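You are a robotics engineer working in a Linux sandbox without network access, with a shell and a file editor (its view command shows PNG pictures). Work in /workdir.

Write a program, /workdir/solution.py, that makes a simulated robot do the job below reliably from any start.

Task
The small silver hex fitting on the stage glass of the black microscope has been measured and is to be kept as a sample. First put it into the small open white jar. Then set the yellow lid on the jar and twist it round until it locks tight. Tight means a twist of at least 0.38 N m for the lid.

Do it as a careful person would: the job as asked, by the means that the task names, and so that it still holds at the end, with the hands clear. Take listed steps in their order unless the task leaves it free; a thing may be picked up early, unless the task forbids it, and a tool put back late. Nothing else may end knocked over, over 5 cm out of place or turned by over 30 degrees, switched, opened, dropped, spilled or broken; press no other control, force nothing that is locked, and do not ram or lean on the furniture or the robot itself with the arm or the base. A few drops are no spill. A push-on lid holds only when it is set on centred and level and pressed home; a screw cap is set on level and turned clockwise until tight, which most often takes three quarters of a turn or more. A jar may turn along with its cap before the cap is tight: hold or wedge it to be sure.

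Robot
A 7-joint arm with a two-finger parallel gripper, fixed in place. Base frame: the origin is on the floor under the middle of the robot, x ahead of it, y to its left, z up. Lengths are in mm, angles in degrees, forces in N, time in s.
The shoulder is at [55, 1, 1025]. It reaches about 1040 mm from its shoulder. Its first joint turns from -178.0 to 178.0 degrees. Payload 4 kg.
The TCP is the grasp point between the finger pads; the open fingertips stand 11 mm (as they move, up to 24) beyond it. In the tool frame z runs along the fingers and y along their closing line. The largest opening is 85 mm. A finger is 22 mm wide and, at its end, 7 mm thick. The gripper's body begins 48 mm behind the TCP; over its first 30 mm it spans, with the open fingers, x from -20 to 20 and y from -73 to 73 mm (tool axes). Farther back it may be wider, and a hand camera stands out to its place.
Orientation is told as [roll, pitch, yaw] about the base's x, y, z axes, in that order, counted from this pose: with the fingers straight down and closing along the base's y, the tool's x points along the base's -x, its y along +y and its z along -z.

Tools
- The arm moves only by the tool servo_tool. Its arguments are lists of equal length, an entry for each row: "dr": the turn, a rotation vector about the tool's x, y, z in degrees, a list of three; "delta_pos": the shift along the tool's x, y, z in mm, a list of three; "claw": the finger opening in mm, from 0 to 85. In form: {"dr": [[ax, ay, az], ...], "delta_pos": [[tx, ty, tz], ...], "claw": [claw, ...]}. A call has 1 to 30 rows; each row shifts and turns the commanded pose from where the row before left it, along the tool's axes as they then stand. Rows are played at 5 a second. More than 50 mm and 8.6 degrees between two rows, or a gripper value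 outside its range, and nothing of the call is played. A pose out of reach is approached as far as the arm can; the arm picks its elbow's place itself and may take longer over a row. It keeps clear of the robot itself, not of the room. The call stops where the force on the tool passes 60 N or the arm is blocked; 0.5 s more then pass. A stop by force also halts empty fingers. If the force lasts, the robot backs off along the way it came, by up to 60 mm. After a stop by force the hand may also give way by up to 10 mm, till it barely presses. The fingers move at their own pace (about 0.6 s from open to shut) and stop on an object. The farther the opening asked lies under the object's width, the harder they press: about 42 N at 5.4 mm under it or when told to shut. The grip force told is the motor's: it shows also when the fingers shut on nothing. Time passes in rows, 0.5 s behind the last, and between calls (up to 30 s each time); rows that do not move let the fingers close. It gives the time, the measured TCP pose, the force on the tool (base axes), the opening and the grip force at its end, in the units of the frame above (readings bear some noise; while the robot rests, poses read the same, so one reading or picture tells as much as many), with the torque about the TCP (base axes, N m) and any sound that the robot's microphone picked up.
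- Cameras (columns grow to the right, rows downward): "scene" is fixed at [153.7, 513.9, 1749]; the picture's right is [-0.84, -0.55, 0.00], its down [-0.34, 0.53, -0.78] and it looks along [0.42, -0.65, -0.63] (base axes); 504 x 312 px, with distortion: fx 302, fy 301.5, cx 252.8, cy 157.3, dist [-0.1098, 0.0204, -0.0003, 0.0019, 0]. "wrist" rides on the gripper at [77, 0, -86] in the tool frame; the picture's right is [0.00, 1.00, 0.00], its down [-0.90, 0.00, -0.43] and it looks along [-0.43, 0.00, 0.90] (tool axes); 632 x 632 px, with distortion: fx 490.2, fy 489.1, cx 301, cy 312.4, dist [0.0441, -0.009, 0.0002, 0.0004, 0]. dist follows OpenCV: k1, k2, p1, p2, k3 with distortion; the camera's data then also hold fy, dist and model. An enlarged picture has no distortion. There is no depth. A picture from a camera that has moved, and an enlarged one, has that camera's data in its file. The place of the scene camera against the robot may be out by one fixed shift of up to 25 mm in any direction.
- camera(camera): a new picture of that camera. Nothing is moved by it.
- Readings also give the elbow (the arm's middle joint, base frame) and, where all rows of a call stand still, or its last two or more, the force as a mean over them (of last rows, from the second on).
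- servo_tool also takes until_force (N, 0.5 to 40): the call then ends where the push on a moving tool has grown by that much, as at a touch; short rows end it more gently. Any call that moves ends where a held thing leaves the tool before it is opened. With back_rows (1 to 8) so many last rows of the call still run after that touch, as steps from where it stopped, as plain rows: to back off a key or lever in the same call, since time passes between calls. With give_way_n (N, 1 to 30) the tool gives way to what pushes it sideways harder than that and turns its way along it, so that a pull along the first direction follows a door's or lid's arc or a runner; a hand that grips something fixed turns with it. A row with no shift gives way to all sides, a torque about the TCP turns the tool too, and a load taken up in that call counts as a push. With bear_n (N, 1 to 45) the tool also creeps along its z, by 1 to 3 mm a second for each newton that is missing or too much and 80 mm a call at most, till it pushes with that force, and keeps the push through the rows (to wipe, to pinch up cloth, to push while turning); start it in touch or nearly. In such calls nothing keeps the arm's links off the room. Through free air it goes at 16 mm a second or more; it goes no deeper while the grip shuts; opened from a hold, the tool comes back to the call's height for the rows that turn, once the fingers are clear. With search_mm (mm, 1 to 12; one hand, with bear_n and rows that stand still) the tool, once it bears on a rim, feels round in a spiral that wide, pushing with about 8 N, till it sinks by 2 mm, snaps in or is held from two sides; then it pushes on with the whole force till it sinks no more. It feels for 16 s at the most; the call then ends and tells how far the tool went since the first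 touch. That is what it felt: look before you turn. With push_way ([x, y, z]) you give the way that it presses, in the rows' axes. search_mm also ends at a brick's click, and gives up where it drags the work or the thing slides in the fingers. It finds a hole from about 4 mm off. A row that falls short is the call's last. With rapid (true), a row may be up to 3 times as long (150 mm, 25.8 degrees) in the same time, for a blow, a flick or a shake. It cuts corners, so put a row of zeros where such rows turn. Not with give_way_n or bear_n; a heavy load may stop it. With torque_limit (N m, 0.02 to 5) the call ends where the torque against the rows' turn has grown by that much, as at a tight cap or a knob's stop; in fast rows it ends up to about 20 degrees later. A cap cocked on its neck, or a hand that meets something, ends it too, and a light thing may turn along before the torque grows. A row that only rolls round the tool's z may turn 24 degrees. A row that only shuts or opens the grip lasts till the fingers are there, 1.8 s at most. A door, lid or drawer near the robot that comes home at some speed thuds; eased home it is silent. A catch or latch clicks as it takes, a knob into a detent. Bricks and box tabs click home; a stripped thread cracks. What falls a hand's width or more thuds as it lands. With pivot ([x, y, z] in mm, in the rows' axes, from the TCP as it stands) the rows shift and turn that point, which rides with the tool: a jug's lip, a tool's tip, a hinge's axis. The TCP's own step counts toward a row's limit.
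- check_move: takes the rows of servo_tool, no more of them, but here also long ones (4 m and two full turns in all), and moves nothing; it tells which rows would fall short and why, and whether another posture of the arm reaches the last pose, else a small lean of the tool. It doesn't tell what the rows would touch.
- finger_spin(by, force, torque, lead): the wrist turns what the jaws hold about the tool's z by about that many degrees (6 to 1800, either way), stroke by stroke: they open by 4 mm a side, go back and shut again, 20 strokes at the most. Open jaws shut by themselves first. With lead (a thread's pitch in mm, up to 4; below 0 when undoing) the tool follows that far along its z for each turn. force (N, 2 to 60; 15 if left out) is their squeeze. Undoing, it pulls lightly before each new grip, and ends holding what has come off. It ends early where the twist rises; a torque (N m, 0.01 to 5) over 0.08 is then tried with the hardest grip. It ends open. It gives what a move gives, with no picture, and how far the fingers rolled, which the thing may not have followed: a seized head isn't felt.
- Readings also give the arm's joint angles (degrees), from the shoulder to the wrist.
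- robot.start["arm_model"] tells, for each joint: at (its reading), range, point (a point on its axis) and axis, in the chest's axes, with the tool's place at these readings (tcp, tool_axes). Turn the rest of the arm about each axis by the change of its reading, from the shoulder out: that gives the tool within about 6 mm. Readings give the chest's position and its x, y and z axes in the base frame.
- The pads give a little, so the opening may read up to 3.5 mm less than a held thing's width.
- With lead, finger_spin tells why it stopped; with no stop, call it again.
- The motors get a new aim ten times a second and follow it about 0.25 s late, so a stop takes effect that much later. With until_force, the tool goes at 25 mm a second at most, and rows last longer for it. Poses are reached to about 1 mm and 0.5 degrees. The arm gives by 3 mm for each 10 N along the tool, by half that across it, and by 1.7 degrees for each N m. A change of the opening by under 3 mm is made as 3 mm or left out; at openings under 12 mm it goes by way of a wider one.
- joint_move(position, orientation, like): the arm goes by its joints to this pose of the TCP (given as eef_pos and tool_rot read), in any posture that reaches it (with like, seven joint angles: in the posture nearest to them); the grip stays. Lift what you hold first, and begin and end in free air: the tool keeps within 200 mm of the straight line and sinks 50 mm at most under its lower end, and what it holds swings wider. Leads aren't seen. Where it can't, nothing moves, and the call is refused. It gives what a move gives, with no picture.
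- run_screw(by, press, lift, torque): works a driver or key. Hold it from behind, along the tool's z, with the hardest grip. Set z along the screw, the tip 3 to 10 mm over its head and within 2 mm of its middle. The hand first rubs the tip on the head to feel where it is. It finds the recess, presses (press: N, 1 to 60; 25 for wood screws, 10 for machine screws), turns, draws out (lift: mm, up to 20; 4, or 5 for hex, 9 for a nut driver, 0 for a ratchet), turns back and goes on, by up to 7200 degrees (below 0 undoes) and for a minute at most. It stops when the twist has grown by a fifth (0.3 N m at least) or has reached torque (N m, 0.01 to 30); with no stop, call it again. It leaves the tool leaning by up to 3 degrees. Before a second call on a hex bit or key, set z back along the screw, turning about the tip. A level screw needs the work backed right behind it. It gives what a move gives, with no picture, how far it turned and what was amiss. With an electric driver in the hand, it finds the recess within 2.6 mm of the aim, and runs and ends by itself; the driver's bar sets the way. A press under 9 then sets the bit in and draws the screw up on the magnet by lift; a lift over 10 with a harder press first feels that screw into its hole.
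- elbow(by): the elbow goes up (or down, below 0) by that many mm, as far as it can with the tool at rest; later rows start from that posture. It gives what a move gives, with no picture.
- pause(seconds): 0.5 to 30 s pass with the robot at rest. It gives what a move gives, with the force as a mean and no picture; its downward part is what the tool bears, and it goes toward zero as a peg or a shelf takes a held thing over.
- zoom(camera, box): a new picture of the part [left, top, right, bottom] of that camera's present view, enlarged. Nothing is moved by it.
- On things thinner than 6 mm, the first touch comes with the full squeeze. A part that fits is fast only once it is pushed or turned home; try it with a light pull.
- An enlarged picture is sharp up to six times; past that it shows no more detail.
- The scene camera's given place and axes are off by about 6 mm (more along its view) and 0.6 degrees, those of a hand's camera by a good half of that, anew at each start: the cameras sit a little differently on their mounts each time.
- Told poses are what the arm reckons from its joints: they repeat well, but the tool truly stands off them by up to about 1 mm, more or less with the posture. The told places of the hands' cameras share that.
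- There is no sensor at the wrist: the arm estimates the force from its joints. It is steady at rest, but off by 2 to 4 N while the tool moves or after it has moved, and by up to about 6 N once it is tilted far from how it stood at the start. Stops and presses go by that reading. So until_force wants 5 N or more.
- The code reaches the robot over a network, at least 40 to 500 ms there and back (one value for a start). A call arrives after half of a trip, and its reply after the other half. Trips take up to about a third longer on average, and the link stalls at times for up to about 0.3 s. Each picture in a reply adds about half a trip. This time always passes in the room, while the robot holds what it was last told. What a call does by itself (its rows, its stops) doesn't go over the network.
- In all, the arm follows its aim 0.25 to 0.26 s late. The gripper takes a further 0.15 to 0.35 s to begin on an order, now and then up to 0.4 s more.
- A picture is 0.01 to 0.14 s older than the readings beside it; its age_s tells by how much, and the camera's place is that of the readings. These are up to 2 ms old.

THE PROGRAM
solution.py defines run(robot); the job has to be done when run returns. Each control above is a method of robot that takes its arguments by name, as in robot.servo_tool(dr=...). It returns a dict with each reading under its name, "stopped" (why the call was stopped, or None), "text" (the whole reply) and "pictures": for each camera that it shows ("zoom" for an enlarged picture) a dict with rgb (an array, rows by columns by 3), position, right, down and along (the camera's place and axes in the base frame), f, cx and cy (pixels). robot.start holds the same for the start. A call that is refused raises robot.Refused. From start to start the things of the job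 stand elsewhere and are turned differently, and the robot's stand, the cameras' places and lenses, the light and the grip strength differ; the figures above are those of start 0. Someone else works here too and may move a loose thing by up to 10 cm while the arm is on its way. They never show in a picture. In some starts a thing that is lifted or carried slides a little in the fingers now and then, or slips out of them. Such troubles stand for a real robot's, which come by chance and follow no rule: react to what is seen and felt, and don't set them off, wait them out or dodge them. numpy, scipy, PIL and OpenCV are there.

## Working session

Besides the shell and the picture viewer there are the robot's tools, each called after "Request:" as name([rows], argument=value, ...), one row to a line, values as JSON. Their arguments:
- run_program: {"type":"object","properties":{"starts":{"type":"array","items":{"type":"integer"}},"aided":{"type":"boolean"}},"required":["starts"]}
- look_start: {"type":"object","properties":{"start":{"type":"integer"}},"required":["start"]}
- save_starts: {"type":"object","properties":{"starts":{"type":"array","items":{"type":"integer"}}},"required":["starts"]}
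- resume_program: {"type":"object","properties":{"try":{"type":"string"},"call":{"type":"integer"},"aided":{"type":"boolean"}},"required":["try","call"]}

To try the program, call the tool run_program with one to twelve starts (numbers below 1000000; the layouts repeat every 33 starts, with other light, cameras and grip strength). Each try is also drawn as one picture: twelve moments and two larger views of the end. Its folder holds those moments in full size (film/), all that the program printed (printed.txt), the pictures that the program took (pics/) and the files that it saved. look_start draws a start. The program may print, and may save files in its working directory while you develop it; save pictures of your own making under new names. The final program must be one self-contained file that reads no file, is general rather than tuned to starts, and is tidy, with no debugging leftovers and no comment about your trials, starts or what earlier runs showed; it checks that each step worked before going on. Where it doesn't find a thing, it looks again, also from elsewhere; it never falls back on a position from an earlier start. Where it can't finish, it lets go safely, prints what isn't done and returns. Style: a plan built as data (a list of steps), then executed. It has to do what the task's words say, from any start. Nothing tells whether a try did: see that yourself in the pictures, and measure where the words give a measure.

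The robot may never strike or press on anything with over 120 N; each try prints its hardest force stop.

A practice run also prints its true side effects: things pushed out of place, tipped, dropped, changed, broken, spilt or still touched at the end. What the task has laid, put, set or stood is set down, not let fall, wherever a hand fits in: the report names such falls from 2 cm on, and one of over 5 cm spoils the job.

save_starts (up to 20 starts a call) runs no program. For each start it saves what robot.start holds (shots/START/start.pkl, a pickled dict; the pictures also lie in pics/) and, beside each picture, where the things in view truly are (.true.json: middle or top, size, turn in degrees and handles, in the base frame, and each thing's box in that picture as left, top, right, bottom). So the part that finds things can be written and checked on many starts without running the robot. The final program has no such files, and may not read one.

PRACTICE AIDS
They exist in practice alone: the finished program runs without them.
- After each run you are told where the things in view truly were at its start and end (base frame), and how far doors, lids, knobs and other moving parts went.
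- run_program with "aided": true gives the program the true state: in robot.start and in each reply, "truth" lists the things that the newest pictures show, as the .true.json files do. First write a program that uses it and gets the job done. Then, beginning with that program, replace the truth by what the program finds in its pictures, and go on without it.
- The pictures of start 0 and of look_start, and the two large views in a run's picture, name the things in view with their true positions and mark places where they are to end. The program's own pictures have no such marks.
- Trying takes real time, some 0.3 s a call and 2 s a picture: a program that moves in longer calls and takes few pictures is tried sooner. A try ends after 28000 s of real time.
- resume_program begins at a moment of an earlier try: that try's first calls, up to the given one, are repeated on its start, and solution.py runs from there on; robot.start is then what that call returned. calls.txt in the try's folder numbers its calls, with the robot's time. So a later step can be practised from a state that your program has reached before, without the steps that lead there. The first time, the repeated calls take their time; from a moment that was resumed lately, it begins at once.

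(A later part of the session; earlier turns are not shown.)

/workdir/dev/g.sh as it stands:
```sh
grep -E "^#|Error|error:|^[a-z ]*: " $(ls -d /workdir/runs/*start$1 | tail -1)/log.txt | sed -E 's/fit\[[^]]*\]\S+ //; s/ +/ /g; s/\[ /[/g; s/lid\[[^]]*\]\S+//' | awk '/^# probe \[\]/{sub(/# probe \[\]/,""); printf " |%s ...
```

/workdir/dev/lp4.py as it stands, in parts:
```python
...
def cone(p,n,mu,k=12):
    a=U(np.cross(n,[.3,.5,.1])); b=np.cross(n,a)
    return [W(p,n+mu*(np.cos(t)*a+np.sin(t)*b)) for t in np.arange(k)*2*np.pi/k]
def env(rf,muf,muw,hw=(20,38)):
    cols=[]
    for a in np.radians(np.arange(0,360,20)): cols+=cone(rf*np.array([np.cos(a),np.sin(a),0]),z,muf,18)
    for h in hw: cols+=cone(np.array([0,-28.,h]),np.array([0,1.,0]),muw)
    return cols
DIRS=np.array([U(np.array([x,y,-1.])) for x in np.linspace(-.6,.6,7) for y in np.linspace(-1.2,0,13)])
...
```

Request:
resume_program(try="runs/045_start4", call=120, aided=true)

```text
start 4: the program ran to its end; ended at 279 s after 18 calls; force stops 0; side effects: specimen jar yellow/cap is still touched; picture: runs/056_start4/film.png
truly, at the start (base frame, mm): hex fitting middle [743.0, -209.0, 1155.0], turned -68.0 degrees; yellow-lidded specimen jar middle [738.0, 131.0, 943.0], turned -35.0 degrees; measuring microscope lamp dial middle [591.0, -140.0, 978.0], turned to 180.0 degrees (shut 0.0, open 180.0); lid middle [550.0, 256.0, 921.0], turned -90.0 degrees
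truly, at the end (base frame, mm): yellow-lidded specimen jar middle [656.0, -43.0, 943.0], turned -71.0 degrees; lid middle [656.0, -42.0, 969.0], turned -101.0 degrees; third counter unit shallow drawer middle [680.0, 105.0, 766.0], slid to 0.0 (shut 0.0, open 394.0); measuring microscope cross slide middle [739.0, -250.0, 1062.0], slid to 0.0 (shut -20.0, open 20.0); measuring microscope stage middle [740.0, -251.0, 1114.0], slid to 0.0 (shut -20.0, open 20.0); instrument case middle [900.0, 176.0, 944.0], turned -90.0 degrees; fourth counter unit shallow drawer middle [680.0, -360.0, 765.0], slid to 0.0 (shut 0.0, open 394.0)
truly, parts that move: measuring microscope lamp dial turns from 0 (shut) to 180 (open) degrees: 180 at the start, 180 to 180 on the way, 180 at the end; third counter unit shallow drawer slides from 0 (shut) to 394 (open) mm: 0 at the start, 0 to 0 on the way, 0 at the end; measuring microscope cross slide slides from -20 (shut) to 20 (open) mm: 0 at the start, 0 to 0 on the way, 0 at the end; measuring microscope stage slides from -20 (shut) to 20 (open) mm: 0 at the start, 0 to 0 on the way, 0 at the end; measuring microscope front feed screw turns from -3600 (shut) to 3600 (open) degrees: 0 at the start, 0 to 0 on the way, 0 at the end; fourth counter unit shallow drawer slides from 0 (shut) to 394 (open) mm: 0 at the start, 0 to 0 on the way, 0 at the end
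```

```bash
cd /workdir; sh dev/g.sh 4
```

```text
# merit [(40, 1), (20, 1), (14, np.float64(0.1))] e [0.1 0.9 -0.5] jar [-78.5 208.5 976. ]
# touch -0.716675965191879
# F [-1. 3.5 9.1] P [0.6 -1.5 -0.9] rot [-0.2 -0.5 -0.1] wr -0.08 g 30.8 0.9 | jar[661, -45, 943]y-107t0  REL -27
# F [0.1 12.2 24. ] P [0.3 -2.1 -2.1] rot [0.4 -1.1 0.3] wr -0.03 g 33.4 4.4 | jar[660, -45, 942]y-107t0  REL -27
# F [4. 18.5 35.2] P [-0.3 -2.2 -1.9] rot [0.2 -1.2 1.1] wr -0.09 g 30.0 20.2 | jar[660, -45, 942]y-106t0  REL -27
# F [0.8 7. 8.5] P [-10.4 -17.9 -27.9] rot [-0.2 2.6 -1.3] wr -0.14 g 65.4 4.6 | jar[644, -44, 944]y-82t6  REL -30
# F [-0.9 -0.2 3.3] P [-11.5 -18.4 -29.3] rot [-0.3 3.1 -1.4] wr -0.05 g 66.1 5.5 | jar[644, -44, 944]y-82t5  REL -30
# stopped in row 1: the held thing left the tool; the commanded pose is now the measured one | jar[655, -43, 943]y-72t2  REL -30
```

```bash
cd /workdir; cat > dev/lp6.py <<'E'
from lp4 import *
def geo(al,slope,gam,half):
    # plane tangent at alpha with this slope; edges in it at gam from the tangent; contacts half degrees to each side
    a,s,g=np.radians([al,slope,gam]); out=np.array([np.sin(a),np.cos(a),0]); ah=np.array([np.cos(a),-np.sin(a),0])
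    n0=out*np.sin(s)+z*np.cos(s); sl=out*np.cos(s)-z*np.sin(s); e=ah*np.cos(g)+sl*np.sin(g); y=np.cross(n0,e); y*=np.sign(y@ah); C=[]
    for sg in ((1,-1) if half else (0,)):
        b=a+sg*np.radians(half); p=23.5*np.array([np.sin(b),np.cos(b),0]); n=U(np.cross(e,np.cross(z,p))); n*=-np.sign(n@(z+p/23.5)); C.append((p+62*z,n,sg))
    return C,y,n0
def lp(C,y,n0,E,axial=0,G=17,mp=.5,Fmax=56,Fy=24,F=None):
    H=[];sp=[]
    for p,n,sg in C:
        k=cone(p,n,mp); H+=k; sp+=[-sg*w[:3]@y/2-axial*w[:3]@n0 for w in k]
    A=np.array(E+H).T; h=np.r_[np.zeros(len(E)),np.ones(len(H))]; sp=np.r_[np.zeros(len(E)),sp]
    Aub=np.vstack([DIRS@(A[:3]*h),-A[1]*h,sp]); b=np.r_[np.full(len(DIRS),Fmax),Fy,G]; Aeq,beq=A,np.zeros(6)
    if F is not None: Aeq,beq,Aub,b=np.vstack([A,A[:3]*h]),np.r_[beq,-np.array(F)],sp[None],[G]
    r=linprog(A[5]*h,A_ub=Aub,b_ub=b,A_eq=Aeq,b_eq=beq)
    if r.status: return 0,np.zeros(3),0
    return -A[5]*h@r.x/1000,-(A[:3]*h)@r.x,sp@r.x
if __name__=='__main__':
  E=env(19,.3,.27)
  for slope in (20,30,40):
   for gam,half in ((90,0),(30,25),(30,38),(45,25),(45,38),(90,30)):
    row=[]
    for al in (35,50,65,80):
        C,y,n0=geo(al,slope,gam,half); T,F,s=lp(C,y,n0,E)
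        row.append(f"{al}: {T:.2f} x{F[0]:.0f} s{s:.0f} ("+' '.join(f"{lp(C,y,n0,E,F=(fx,24,49))[0]*100:.0f}" for fx in (2,6,10,14,18))+')')
    print('sl',slope,'gam',gam,'h',half,' | '.join(row))
E
cd dev; python lp6.py
```

```text
sl 20 gam 90 h 0 35: 0.35 x-1 s0 (28 21 13 5 -2) | 50: 0.37 x4 s0 (0 34 28 22 16) | 65: 0.41 x10 s0 (0 0 0 37 33) | 80: 0.47 x20 s0 (0 0 0 0 0)
sl 20 gam 30 h 25 35: 0.40 x8 s-4 (32 37 37 32 28) | 50: 0.45 x16 s-6 (26 34 40 44 44) | 65: 0.48 x21 s-3 (0 28 37 43 47) | 80: 0.48 x21 s0 (0 0 32 41 46)
sl 20 gam 30 h 38 35: 0.44 x15 s-5 (0 17 37 43 42) | 50: 0.47 x21 s-4 (0 0 22 39 45) | 65: 0.46 x21 s0 (0 0 10 28 43) | 80: 0.45 x20 s3 (0 0 0 23 39)
sl 20 gam 45 h 25 35: 0.40 x1 s-3 (40 39 37 32 28) | 50: 0.45 x16 s-6 (39 42 43 44 44) | 65: 0.48 x21 s-5 (37 40 43 46 48) | 80: 0.48 x21 s3 (0 38 42 45 48)
sl 20 gam 45 h 38 35: 0.44 x15 s-4 (30 36 40 44 42) | 50: 0.48 x20 s-3 (25 33 39 44 47) | 65: 0.49 x21 s-2 (18 28 37 43 47) | 80: 0.49 x21 s3 (0 22 33 42 47)
sl 20 gam 90 h 30 35: 0.47 x9 s7 (42 45 46 43 39) | 50: 0.48 x15 s9 (41 43 46 48 48) | 65: 0.48 x21 s-3 (38 42 45 47 49) | 80: 0.49 x21 s3 (0 39 43 46 49)
sl 30 gam 90 h 0 35: 0.35 x-1 s0 (28 21 13 5 -2) | 50: 0.37 x4 s0 (0 34 28 22 16) | 65: 0.41 x10 s0 (0 0 0 37 33) | 80: 0.47 x20 s0 (0 0 0 0 0)
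sl 30 gam 30 h 25 35: 0.40 x8 s-0 (29 37 37 32 28) | 50: 0.45 x16 s-2 (20 31 39 43 44) | 65: 0.48 x21 s1 (0 23 34 42 46) | 80: 0.48 x21 s3 (0 0 28 39 46)
sl 30 gam 30 h 38 35: 0.44 x15 s-0 (0 20 37 43 42) | 50: 0.47 x21 s-0 (0 0 24 40 46) | 65: 0.47 x21 s4 (0 0 13 31 44) | 80: 0.46 x21 s6 (0 0 0 26 40)
sl 30 gam 45 h 25 35: 0.40 x8 s-1 (35 38 37 32 28) | 50: 0.45 x16 s-3 (33 37 41 44 44) | 65: 0.48 x21 s-0 (0 35 40 44 47) | 80: 0.48 x21 s4 (0 0 38 44 47)
sl 30 gam 45 h 38 35: 0.44 x15 s-1 (25 33 40 44 42) | 50: 0.48 x20 s0 (18 28 37 43 47) | 65: 0.48 x21 s2 (11 22 33 42 47) | 80: 0.48 x21 s4 (0 0 27 39 46)
sl 30 gam 90 h 30 35: 0.45 x3 s5 (44 43 41 37 33) | 50: 0.47 x14 s4 (41 45 47 48 48) | 65: 0.48 x21 s-1 (39 42 45 48 49) | 80: 0.49 x21 s6 (0 39 43 47 49)
sl 40 gam 90 h 0 35: 0.35 x-1 s0 (28 21 13 5 -2) | 50: 0.37 x4 s0 (0 34 28 22 16) | 65: 0.41 x10 s0 (0 0 0 37 33) | 80: 0.47 x20 s0 (0 0 0 0 0)
sl 40 gam 30 h 25 35: 0.40 x8 s4 (27 37 37 32 28) | 50: 0.45 x16 s2 (0 29 39 43 44) | 65: 0.48 x21 s3 (0 0 32 42 46) | 80: 0.47 x21 s8 (0 0 0 37 46)
sl 40 gam 30 h 38 35: 0.44 x15 s4 (0 21 38 43 42) | 50: 0.47 x21 s4 (0 0 25 40 46) | 65: 0.47 x21 s8 (0 0 0 32 44) | 80: 0.46 x21 s11 (0 0 0 0 41)
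sl 40 gam 45 h 25 35: 0.40 x8 s2 (32 37 37 32 28) | 50: 0.45 x16 s1 (26 35 40 44 44) | 65: 0.48 x21 s3 (0 0 37 43 47) | 80: 0.48 x21 s4 (0 0 0 35 46)
sl 40 gam 45 h 38 35: 0.44 x15 s3 (21 32 39 44 42) | 50: 0.48 x20 s3 (13 25 35 42 46) | 65: 0.48 x21 s4 (0 0 29 40 46) | 80: 0.48 x21 s8 (0 0 0 36 45)
sl 40 gam 90 h 30 35: 0.39 x8 s1 (39 39 39 37 33) | 50: 0.47 x20 s-2 (38 41 43 45 46) | 65: 0.48 x20 s3 (36 40 43 46 49) | 80: 0.49 x21 s8 (0 0 41 46 49)
```

```bash
cd /workdir/dev; cat > lp7.py <<'E'
from lp6 import *
for rf,mf in ((18,.32),(22,.27)):
  E=env(rf,mf,.27)
  for Fy in (24,30,36,42):
    row=[]
    for al in (40,50,60,70,80):
        C,y,n0=geo(al,35,90,0); T,F,s=lp(C,y,n0,E,Fy=Fy,Fmax=57); row.append(f"{al}: {T:.2f} {F.round().astype(int)}")
    C,y,n0=geo(55,30,45,25); T,F,s=lp(C,y,n0,E,Fy=Fy,Fmax=57); row.append(f"two55: {T:.2f} {F.round().astype(int)}")
    C,y,n0=geo(20,30,80,35); T,F,s=lp(C,y,n0,E,Fy=Fy,Fmax=57,axial=.09); row.append(f"tip20: {T:.2f} {F.round().astype(int)} {s:.0f}")
    print(rf,Fy,' | '.join(row))
E
python lp7.py | sed 's/  */ /g; s/\[ /[/g'
```

```text
18 24 40: 0.35 [0 24 52] | 50: 0.37 [4 24 52] | 60: 0.39 [8 24 51] | 70: 0.43 [13 24 50] | 80: 0.48 [19 24 48] | two55: 0.48 [19 24 48] | tip20: 0.42 [-4 24 52] 10
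18 30 40: 0.39 [3 30 48] | 50: 0.43 [8 30 48] | 60: 0.46 [13 30 47] | 70: 0.51 [19 30 44] | 80: 0.50 [22 25 46] | two55: 0.53 [22 30 43] | tip20: 0.47 [3 30 48] 9
18 36 40: 0.43 [6 36 44] | 50: 0.48 [11 36 43] | 60: 0.52 [18 36 40] | 70: 0.53 [22 32 42] | 80: 0.50 [22 25 46] | two55: 0.54 [22 36 39] | tip20: 0.51 [11 36 43] 7
18 42 40: 0.45 [10 42 37] | 50: 0.52 [16 42 35] | 60: 0.55 [21 39 36] | 70: 0.53 [22 32 42] | 80: 0.50 [22 25 46] | two55: 0.54 [22 36 39] | tip20: 0.53 [17 40 37] 5
22 24 40: 0.38 [-1 24 52] | 50: 0.40 [2 24 52] | 60: 0.42 [6 24 52] | 70: 0.44 [11 24 51] | 80: 0.47 [17 23 49] | two55: 0.47 [17 24 49] | tip20: 0.42 [-4 24 52] 9
22 30 40: 0.42 [2 30 48] | 50: 0.45 [6 30 48] | 60: 0.48 [11 30 47] | 70: 0.51 [19 30 45] | 80: 0.47 [17 23 49] | two55: 0.52 [19 30 44] | tip20: 0.48 [3 30 48] 8
22 36 40: 0.45 [5 36 44] | 50: 0.49 [10 36 43] | 60: 0.53 [17 36 41] | 70: 0.52 [20 31 44] | 80: 0.47 [17 23 49] | two55: 0.54 [20 36 39] | tip20: 0.52 [10 36 43] 7
22 42 40: 0.47 [9 42 37] | 50: 0.53 [15 42 36] | 60: 0.55 [20 39 37] | 70: 0.52 [20 31 44] | 80: 0.47 [17 23 49] | two55: 0.54 [20 38 37] | tip20: 0.54 [16 40 38] 6
```

```bash
cd /workdir && ls . dev src && wc -l src/*.py && cat src/a_geom.py src/b_arm.py
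```

```text
.:
dev
pics
runs
shots
solution.py
src
start0
tab.py

dev:
base.py
e1.py
e10.py
e11.py
e12.py
e13.py
e14.py
e15.py
e16.py
e17.py
e18.py
e2.py
e3.py
e4.py
e5.py
e6.py
e7.py
e8.py
e9.py
g.sh
harness.py
l.sh
lay.py
lay2.py
lay3.py
lay4.py
lg.sh
lib.py
lp.py
lp2.py
lp3.py
lp4.py
lp5.py
lp6.py
lp7.py
m1.py
m2.py
m3.py
m4.py
m5.py
m6.py
m7.py
mk.sh
mos.py
pv.py
res.py
sites.pkl
sites2.pkl
src_v1
state.py
t1.py
v1.py
v2.py
v3.py
v4.py
x1.py
x2.py
x3.py
x4.py
x5.py
x6.py
x7.py
x8.py
x9.py

src:
a_geom.py
b_arm.py
c_view.py
d_job.py
  202 src/a_geom.py
  136 src/b_arm.py
  295 src/c_view.py
  542 src/d_job.py
 1175 total
"""Put the hex fitting from the microscope's stage glass into the jar and screw the yellow lid on tight.

Lengths are in mm, angles in degrees and forces in N. Everything is found with the cameras. One hand cannot
hold the jar and turn the lid, so for the last twist the jar is wedged between the counter and the side of
the microscope's base, and afterwards it is put back where it stood.
"""
import functools
import itertools
from collections import namedtuple

import cv2
import numpy as np
from scipy.ndimage import map_coordinates
from scipy.optimize import least_squares
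from scipy.spatial.transform import Rotation

# The workplace and the things, heights above the floor.
COUNTER_Z = 914.0
CLUTTER_Z = COUNTER_Z + 65        # nothing loose on the counter is taller
GLASS_Z, GLASS_HALF = 1140.0, 75.0
BASE_SIDE = 178.0                 # from the lens axis to the side of the microscope's base
COUNTER_EDGE = -264.0             # from the lens axis to the counter's front edge
JAR_R, NECK_R, MOUTH_R, RIM_Z = 28.0, 21.0, 18.0, COUNTER_Z + 58
LID_R, LID_H, CAPPED_Z = 23.5, 15.0, COUNTER_Z + 62
HEX_R, HEX_H, STUB_R, BORE_R, FITTING_H = 15.0, 11.0, 10.0, 4.7, 30.0
COUNTER_SPOTS = [(-110, 400), (-110, 620), (-140, 260), (90, 420), (-140, 820)]     # in the microscope's frame

# The hand.
CAMERA, CAMERA_AIM = np.array([77.0, 0.0, -86.0]), np.array([-0.43, 0.0, 0.90])
GIVE = 0.4                        # about how far the arm gives, mm for each N

# How things are handled.
GRIP_ON_STUB = 28.0               # above the fitting's foot
SINK = 9.0                        # the fitting's foot is at least this deep in the jar's mouth when the fingers open
LID_GRIP_Z, CAP_GRIP_Z = COUNTER_Z + 22, COUNTER_Z + 69
SIDE_GRIP_Z, SIDE_TILT, SIDE_SKEW, LIFT = COUNTER_Z + 56.5, 70.0, 30.0, 18.0
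THREAD, THREAD_PUSH = 400.0, 14.0             # a turn and a push that run the lid down its thread
EDGE_SIDE = 48.0                  # where the fingers bear on the lid's edge, from straight opposite the base
EDGE_FORCE = 54.0                 # all the force on the hand while it twists the wedged jar's lid
TIGHT = 0.38                      # N m
ATTEMPTS = 6

# The microscope and its surroundings in its own frame: x toward the wall, y to the left.
BOXES = np.array([
    (-118, 118, -210, 210, 1080, 1140),       # stage
    (-135, 135, -135, 135, 1005, 1080),       # cross slide
    (-140, 295, -178, 178, 914, 1012),        # base
    (-228, -118, -112, -12, 1012, 1112),      # feed screw
    (-172, -137, 88, 134, 952, 1004),         # lamp dial
    (35, 155, -48, 48, 1310, 1900),           # head
    (148, 285, -75, 75, 1005, 1900),          # column
    (-150, 330, -900, -215, 914, 1200),       # readout
    (60, 330, -900, -150, 1200, 1900),        # monitor
    (300, 900, -2000, 2000, 0, 3000),         # wall
], float)
POSTS = [(42.0, 1260.0, 1293.0), (35.0, 1290.0, 1900.0)]     # ring light and lens: radius, bottom, top

UP = np.array([0.0, 0.0, 1.0])
TOOL_AT_ZERO = np.diag([-1.0, 1.0, -1.0])
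Pose = namedtuple("Pose", "p R")


class Setback(Exception):
    """A step did not work this time."""


def unit(v):
    return np.asarray(v, float) / np.linalg.norm(v)


def wrap(angle, period=360.0):
    return (angle + period / 2) % period - period / 2


def toward(heading):
    return np.array([np.cos(np.radians(heading)), np.sin(np.radians(heading)), 0.0])


def bearing(v):
    return float(np.degrees(np.arctan2(v[1], v[0])))


def at(p, z):
    return np.array([p[0], p[1], z], float)


def at_level(places, z):
    flat = places.reshape(-1, 2)
    return np.column_stack([flat, np.full(len(flat), z)])


def apart(p, q):
    return float(np.hypot(p[0] - q[0], p[1] - q[1]))


def turned(degrees):
    """The matrix of a rotation vector."""
    return Rotation.from_rotvec(degrees, degrees=True).as_matrix()


def turn_between(R0, R1):
    """The rotation vector from R0 to R1 in the axes of R0."""
    return Rotation.from_matrix(R0.T @ R1).as_rotvec(degrees=True)


def tool(heading, tilt=0.0):
    """Tool axes with the fingers raised by tilt toward the heading, closing level, the camera on top."""
    ahead, s, c = toward(heading), np.sin(np.radians(tilt)), np.cos(np.radians(tilt))
    x, z = ahead * c + UP * s, ahead * s - UP * c
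    return np.column_stack([x, np.cross(z, x), z])


def heading_of(R):
    return bearing(np.cross(UP, R[:, 1]))


def shifted(pose, by):
    return Pose(pose.p + by, pose.R)


def between(a, b, step, angle):
    """Evenly spaced poses on the straight way from a (left out) to b."""
    turn = turn_between(a.R, b.R)
    n = int(max(1, np.ceil(np.linalg.norm(b.p - a.p) / step), np.ceil(np.linalg.norm(turn) / angle)))
    return [Pose(a.p + (b.p - a.p) * k / n, a.R @ turned(turn * k / n)) for k in range(1, n + 1)]


def along(corners, step, angle):
    return [pose for a, b in zip(corners, corners[1:]) for pose in between(a, b, step, angle)]


def moved_with(hand, then, thing):
    """Where a thing is that lay so when the hand, which has held it since, was at the pose then."""
    turn = hand.R @ then.R.T
    return Pose(hand.p + turn @ (thing.p - then.p), turn @ thing.R)


def standing(hand, thing, place):
    """The pose of the hand that stands the thing in it upright at this place."""
    turn = Rotation.align_vectors([UP], [thing.R[:, 2]])[0].as_matrix()
    return Pose(place + turn @ (hand.p - thing.p), turn @ hand.R)


def circle(radius, n=48):
    a = np.linspace(0, 2 * np.pi, n, endpoint=False)
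    return radius * np.column_stack([np.cos(a), np.sin(a), np.zeros(n)])


def box_edges(*spans):
    axes = [np.linspace(lo, hi, int(abs(hi - lo) / 12) + 2) for lo, hi in spans]
    return [p for p in itertools.product(*axes) if sum(v in span for v, span in zip(p, spans)) >= 2]


def finger_parts(opening):
    """Points on the edges of each finger's pad and links, in the tool frame."""
    half, tip = opening / 2, 24 - opening ** 2 / 560
    parts = [((-11, 11), (half, half + 9), (tip - 40, tip)),
             ((-14, 14), (half + 3, half + 26), (tip - 62, tip - 36)),
             ((-18, 18), (half / 2 + 12, half / 2 + 52), (-80, tip - 62))]
    return [np.array(box_edges(*part)) * (1, side, 1) for part in parts for side in (-1, 1)]


@functools.cache
def hand_points(opening):
    """Points on the outside of the hand, its camera and the wrist, in the tool frame; with no opening, no fingers."""
    camera = [(x, y, z) for x, z in ((77, -115), (88, -109), (99, -103), (93, -93), (87, -84), (66, -95))
              for y in (-14, 0, 14)]
    housings = box_edges((-55, -32), (-20, 20), (-122, -85)) + box_edges((35, 81), (-51, 51), (-167, -140))
    wrist = [circle(38 if z > -250 else 48, 16) + z * UP for z in range(-350, -70, 25)]
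    return np.vstack([camera, housings] + wrist + (finger_parts(opening) if opening else []))


class Site:
    """The microscope's frame and the room that it leaves."""

    def __init__(self, centre, yaw):
        self.origin, self.yaw, self.axes = at(centre, 0), yaw, turned(UP * yaw)

    def local(self, points):
        return (points - self.origin) @ self.axes

    def point(self, x, y, z):
        return self.origin + self.axes @ (x, y, z)

    def distance(self, points):
        """How far each point is from the microscope."""
        p = self.local(points)
        out = np.maximum(BOXES[:, 0::2] - p[..., None, :], p[..., None, :] - BOXES[:, 1::2])
        gaps = [np.linalg.norm(np.maximum(out, 0), axis=-1).min(-1)]
        r, z = np.hypot(p[..., 0], p[..., 1]), p[..., 2]
        gaps += [np.hypot(np.maximum(r - radius, 0), z - np.clip(z, lo, hi)) for radius, lo, hi in POSTS]
        return np.min(gaps, axis=0)

    def clearance(self, poses, opening, floor=-np.inf, jar=None):
        """The least gap between the hand at these poses and the microscope, a floor or the jar."""
        hand = hand_points(opening)
        points = np.vstack([pose.p + hand @ pose.R.T for pose in poses])
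        gaps = [self.distance(points), points[:, 2] - floor]
        if jar is not None:
            beside = np.hypot(*(points - jar)[:, :2].T) - JAR_R
            gaps.append(np.hypot(np.maximum(beside, 0), np.maximum(points[:, 2] - CAPPED_Z, 0)))
        return float(np.min(gaps))


class Kinematics:
    """The arm's geometry, from the model that the robot tells."""

    def __init__(self, start):
        model, chest = start["arm_model"], np.array(start["chest position"])
        self.angles, self.limits = np.array(model["at"]), np.array(model["range"], float)
        self.points = np.array(model["point"]) + chest
        self.axes = np.array([unit(axis) for axis in model["axis"]])
        self.tcp = Pose(np.array(model["tcp"]) + chest, np.array(model["tool_axes"]).T)
        self.shoulder = at(self.points[0], self.points[1][2])
        self.upper_arm = float(np.linalg.norm(self.points[3] - self.points[1]))
        self.forearm = float(np.linalg.norm(self.points[5] - self.points[3]))
        self.hand_length = float((self.tcp.p - self.points[5]) @ self.tcp.R[:, 2])

    def pose(self, joints):
        R, shift = np.eye(3), np.zeros(3)
        for turn, point in zip(turned(self.axes * (joints - self.angles)[:, None]), self.points):
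            shift, R = shift + R @ (point - turn @ point), R @ turn
        return Pose(R @ self.tcp.p + shift, R @ self.tcp.R)

    def wrist(self, pose):
        return pose.p - self.hand_length * pose.R[:, 2] - self.shoulder

    def posture(self, pose):
        """The joint angles that reach the pose with the elbow up and the wrist bent forward."""
        wrist, upper, fore = self.wrist(pose), self.upper_arm, self.forearm
        elbow = np.arccos(np.clip((wrist @ wrist - upper ** 2 - fore ** 2) / (2 * upper * fore), -1, 1))
        lean = np.arctan2(np.hypot(*wrist[:2]), wrist[2]) - np.arctan2(fore * np.sin(elbow), upper + fore * np.cos(elbow))
        lean, elbow = np.degrees([lean, elbow])
        hand = (turned(UP * bearing(wrist)) @ turned((0, lean + elbow, 0))).T @ pose.R
        return np.array([bearing(wrist), lean, 0, elbow, -bearing(hand[:, 2]), np.degrees(np.arccos(hand[2, 2])),
                         bearing(hand[2])])

    def reaches(self, pose):
        joints = self.posture(pose)
        return joints[3] > 15 and np.all((self.limits[:, 0] + 2 < joints) & (joints < self.limits[:, 1] - 2))

    def ease(self, pose):
        """Up to 1 where the arm holds this pose freely; below 0 where it is stretched, folded or locked straight."""
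        wrist, joints = self.wrist(pose), self.posture(pose)
        slack = self.upper_arm + self.forearm - np.linalg.norm(wrist)
        spare = np.minimum(joints - self.limits[:, 0], self.limits[:, 1] - joints).min()
        return min(1, (slack - 8) / 70, (np.hypot(*wrist[:2]) - 100) / 80, (joints[5] - 10) / 25, (spare - 3) / 12)

    def path(self, start, end):
        """The tool's poses while the joints turn evenly from one posture to another."""
        return [self.pose(joints) for joints in np.linspace(start, end, 25)]


class Arm:
    """Moves of the tool to poses in the base frame."""

    def __init__(self, robot):
        self.robot, self.reading, self.claw = robot, robot.start, 85.0
        self.kinematics = Kinematics(robot.start)

    @property
    def pose(self):
        turn = Rotation.from_euler("xyz", self.reading["tool_rot"], degrees=True).as_matrix()
        return Pose(np.array(self.reading["eef_pos"], float), turn @ TOOL_AT_ZERO)

    @property
    def joints(self):
        return np.array(self.reading["joint angles"], float)

    @property
    def force(self):
        return np.array(self.reading.get("mean force", self.reading["wrist_force"]), float)

    @property
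    def torque(self):
        return np.array(self.reading["ft_torque"], float)

    @property
    def gap(self):
        return self.reading["finger_gap"]

    def rows(self, poses):
        pairs = list(zip([self.pose] + poses, poses))
        return {"dr": [turn_between(a.R, b.R).tolist() for a, b in pairs],
                "delta_pos": [(a.R.T @ (b.p - a.p)).tolist() for a, b in pairs],
                "claw": [float(self.claw)] * len(pairs)}

    def play(self, poses, **options):
        """Play one row for each pose; tells why the arm stopped early, or None."""
        rows = self.rows(poses)
        for first in range(0, len(poses), 30):
            self.reading = self.robot.servo_tool(**{k: v[first:first + 30] for k, v in rows.items()}, **options)
            if self.reading["stopped"]:
                return self.reading["stopped"]
        return None

    def can_reach(self, goals):
        return "would fall short" not in self.robot.check_move(**self.rows(along([self.pose] + goals, 400, 60)))

    def move(self, *goals, step=30.0, **options):
        """Go straight from goal to goal; it is a setback not to arrive."""
        poses = []
        for a, b in zip((self.pose,) + goals, goals):
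            poses += between(a, b, step, 7.0) + [b]
        stopped = self.play(poses[:-1], **options)
        if stopped or np.linalg.norm(self.pose.p - goals[-1].p) > 8:
            raise Setback(f"the arm did not get there ({stopped or 'out of reach'})")

    def settle(self, goal, **options):
        """Go to the goal, and once more if much error is left."""
        self.move(goal, **options)
        if np.linalg.norm(self.pose.p - goal.p) > 1.2 or np.linalg.norm(turn_between(self.pose.R, goal.R)) > 1:
            self.move(goal, **options)

    def feel(self, by, force=6.0):
        """Creep along this shift; tells whether something was touched."""
        return bool(self.play(between(self.pose, shifted(self.pose, by), 2.0, 7.0), until_force=force))

    def grip(self, opening):
        self.claw = opening
        self.play([self.pose])

    def rest(self):
        self.play([self.pose] * 2)

    def unload(self):
        """Give way to what the tool presses on, so that nothing springs when the fingers open."""
        for _ in range(3):
            if np.linalg.norm(self.force) > 6:
                self.play(between(self.pose, shifted(self.pose, self.force * GIVE), 4.0, 7.0))

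    def swing(self, pose):
        """Go by the joints to the pose."""
        angles = Rotation.from_matrix(pose.R @ TOOL_AT_ZERO).as_euler("xyz", degrees=True)
        self.reading = self.robot.joint_move(position=pose.p.tolist(), orientation=angles.tolist(),
                                             like=self.kinematics.posture(pose).tolist())
        if self.reading["stopped"]:
            raise Setback(f"the arm did not get there ({self.reading['stopped']})")
```

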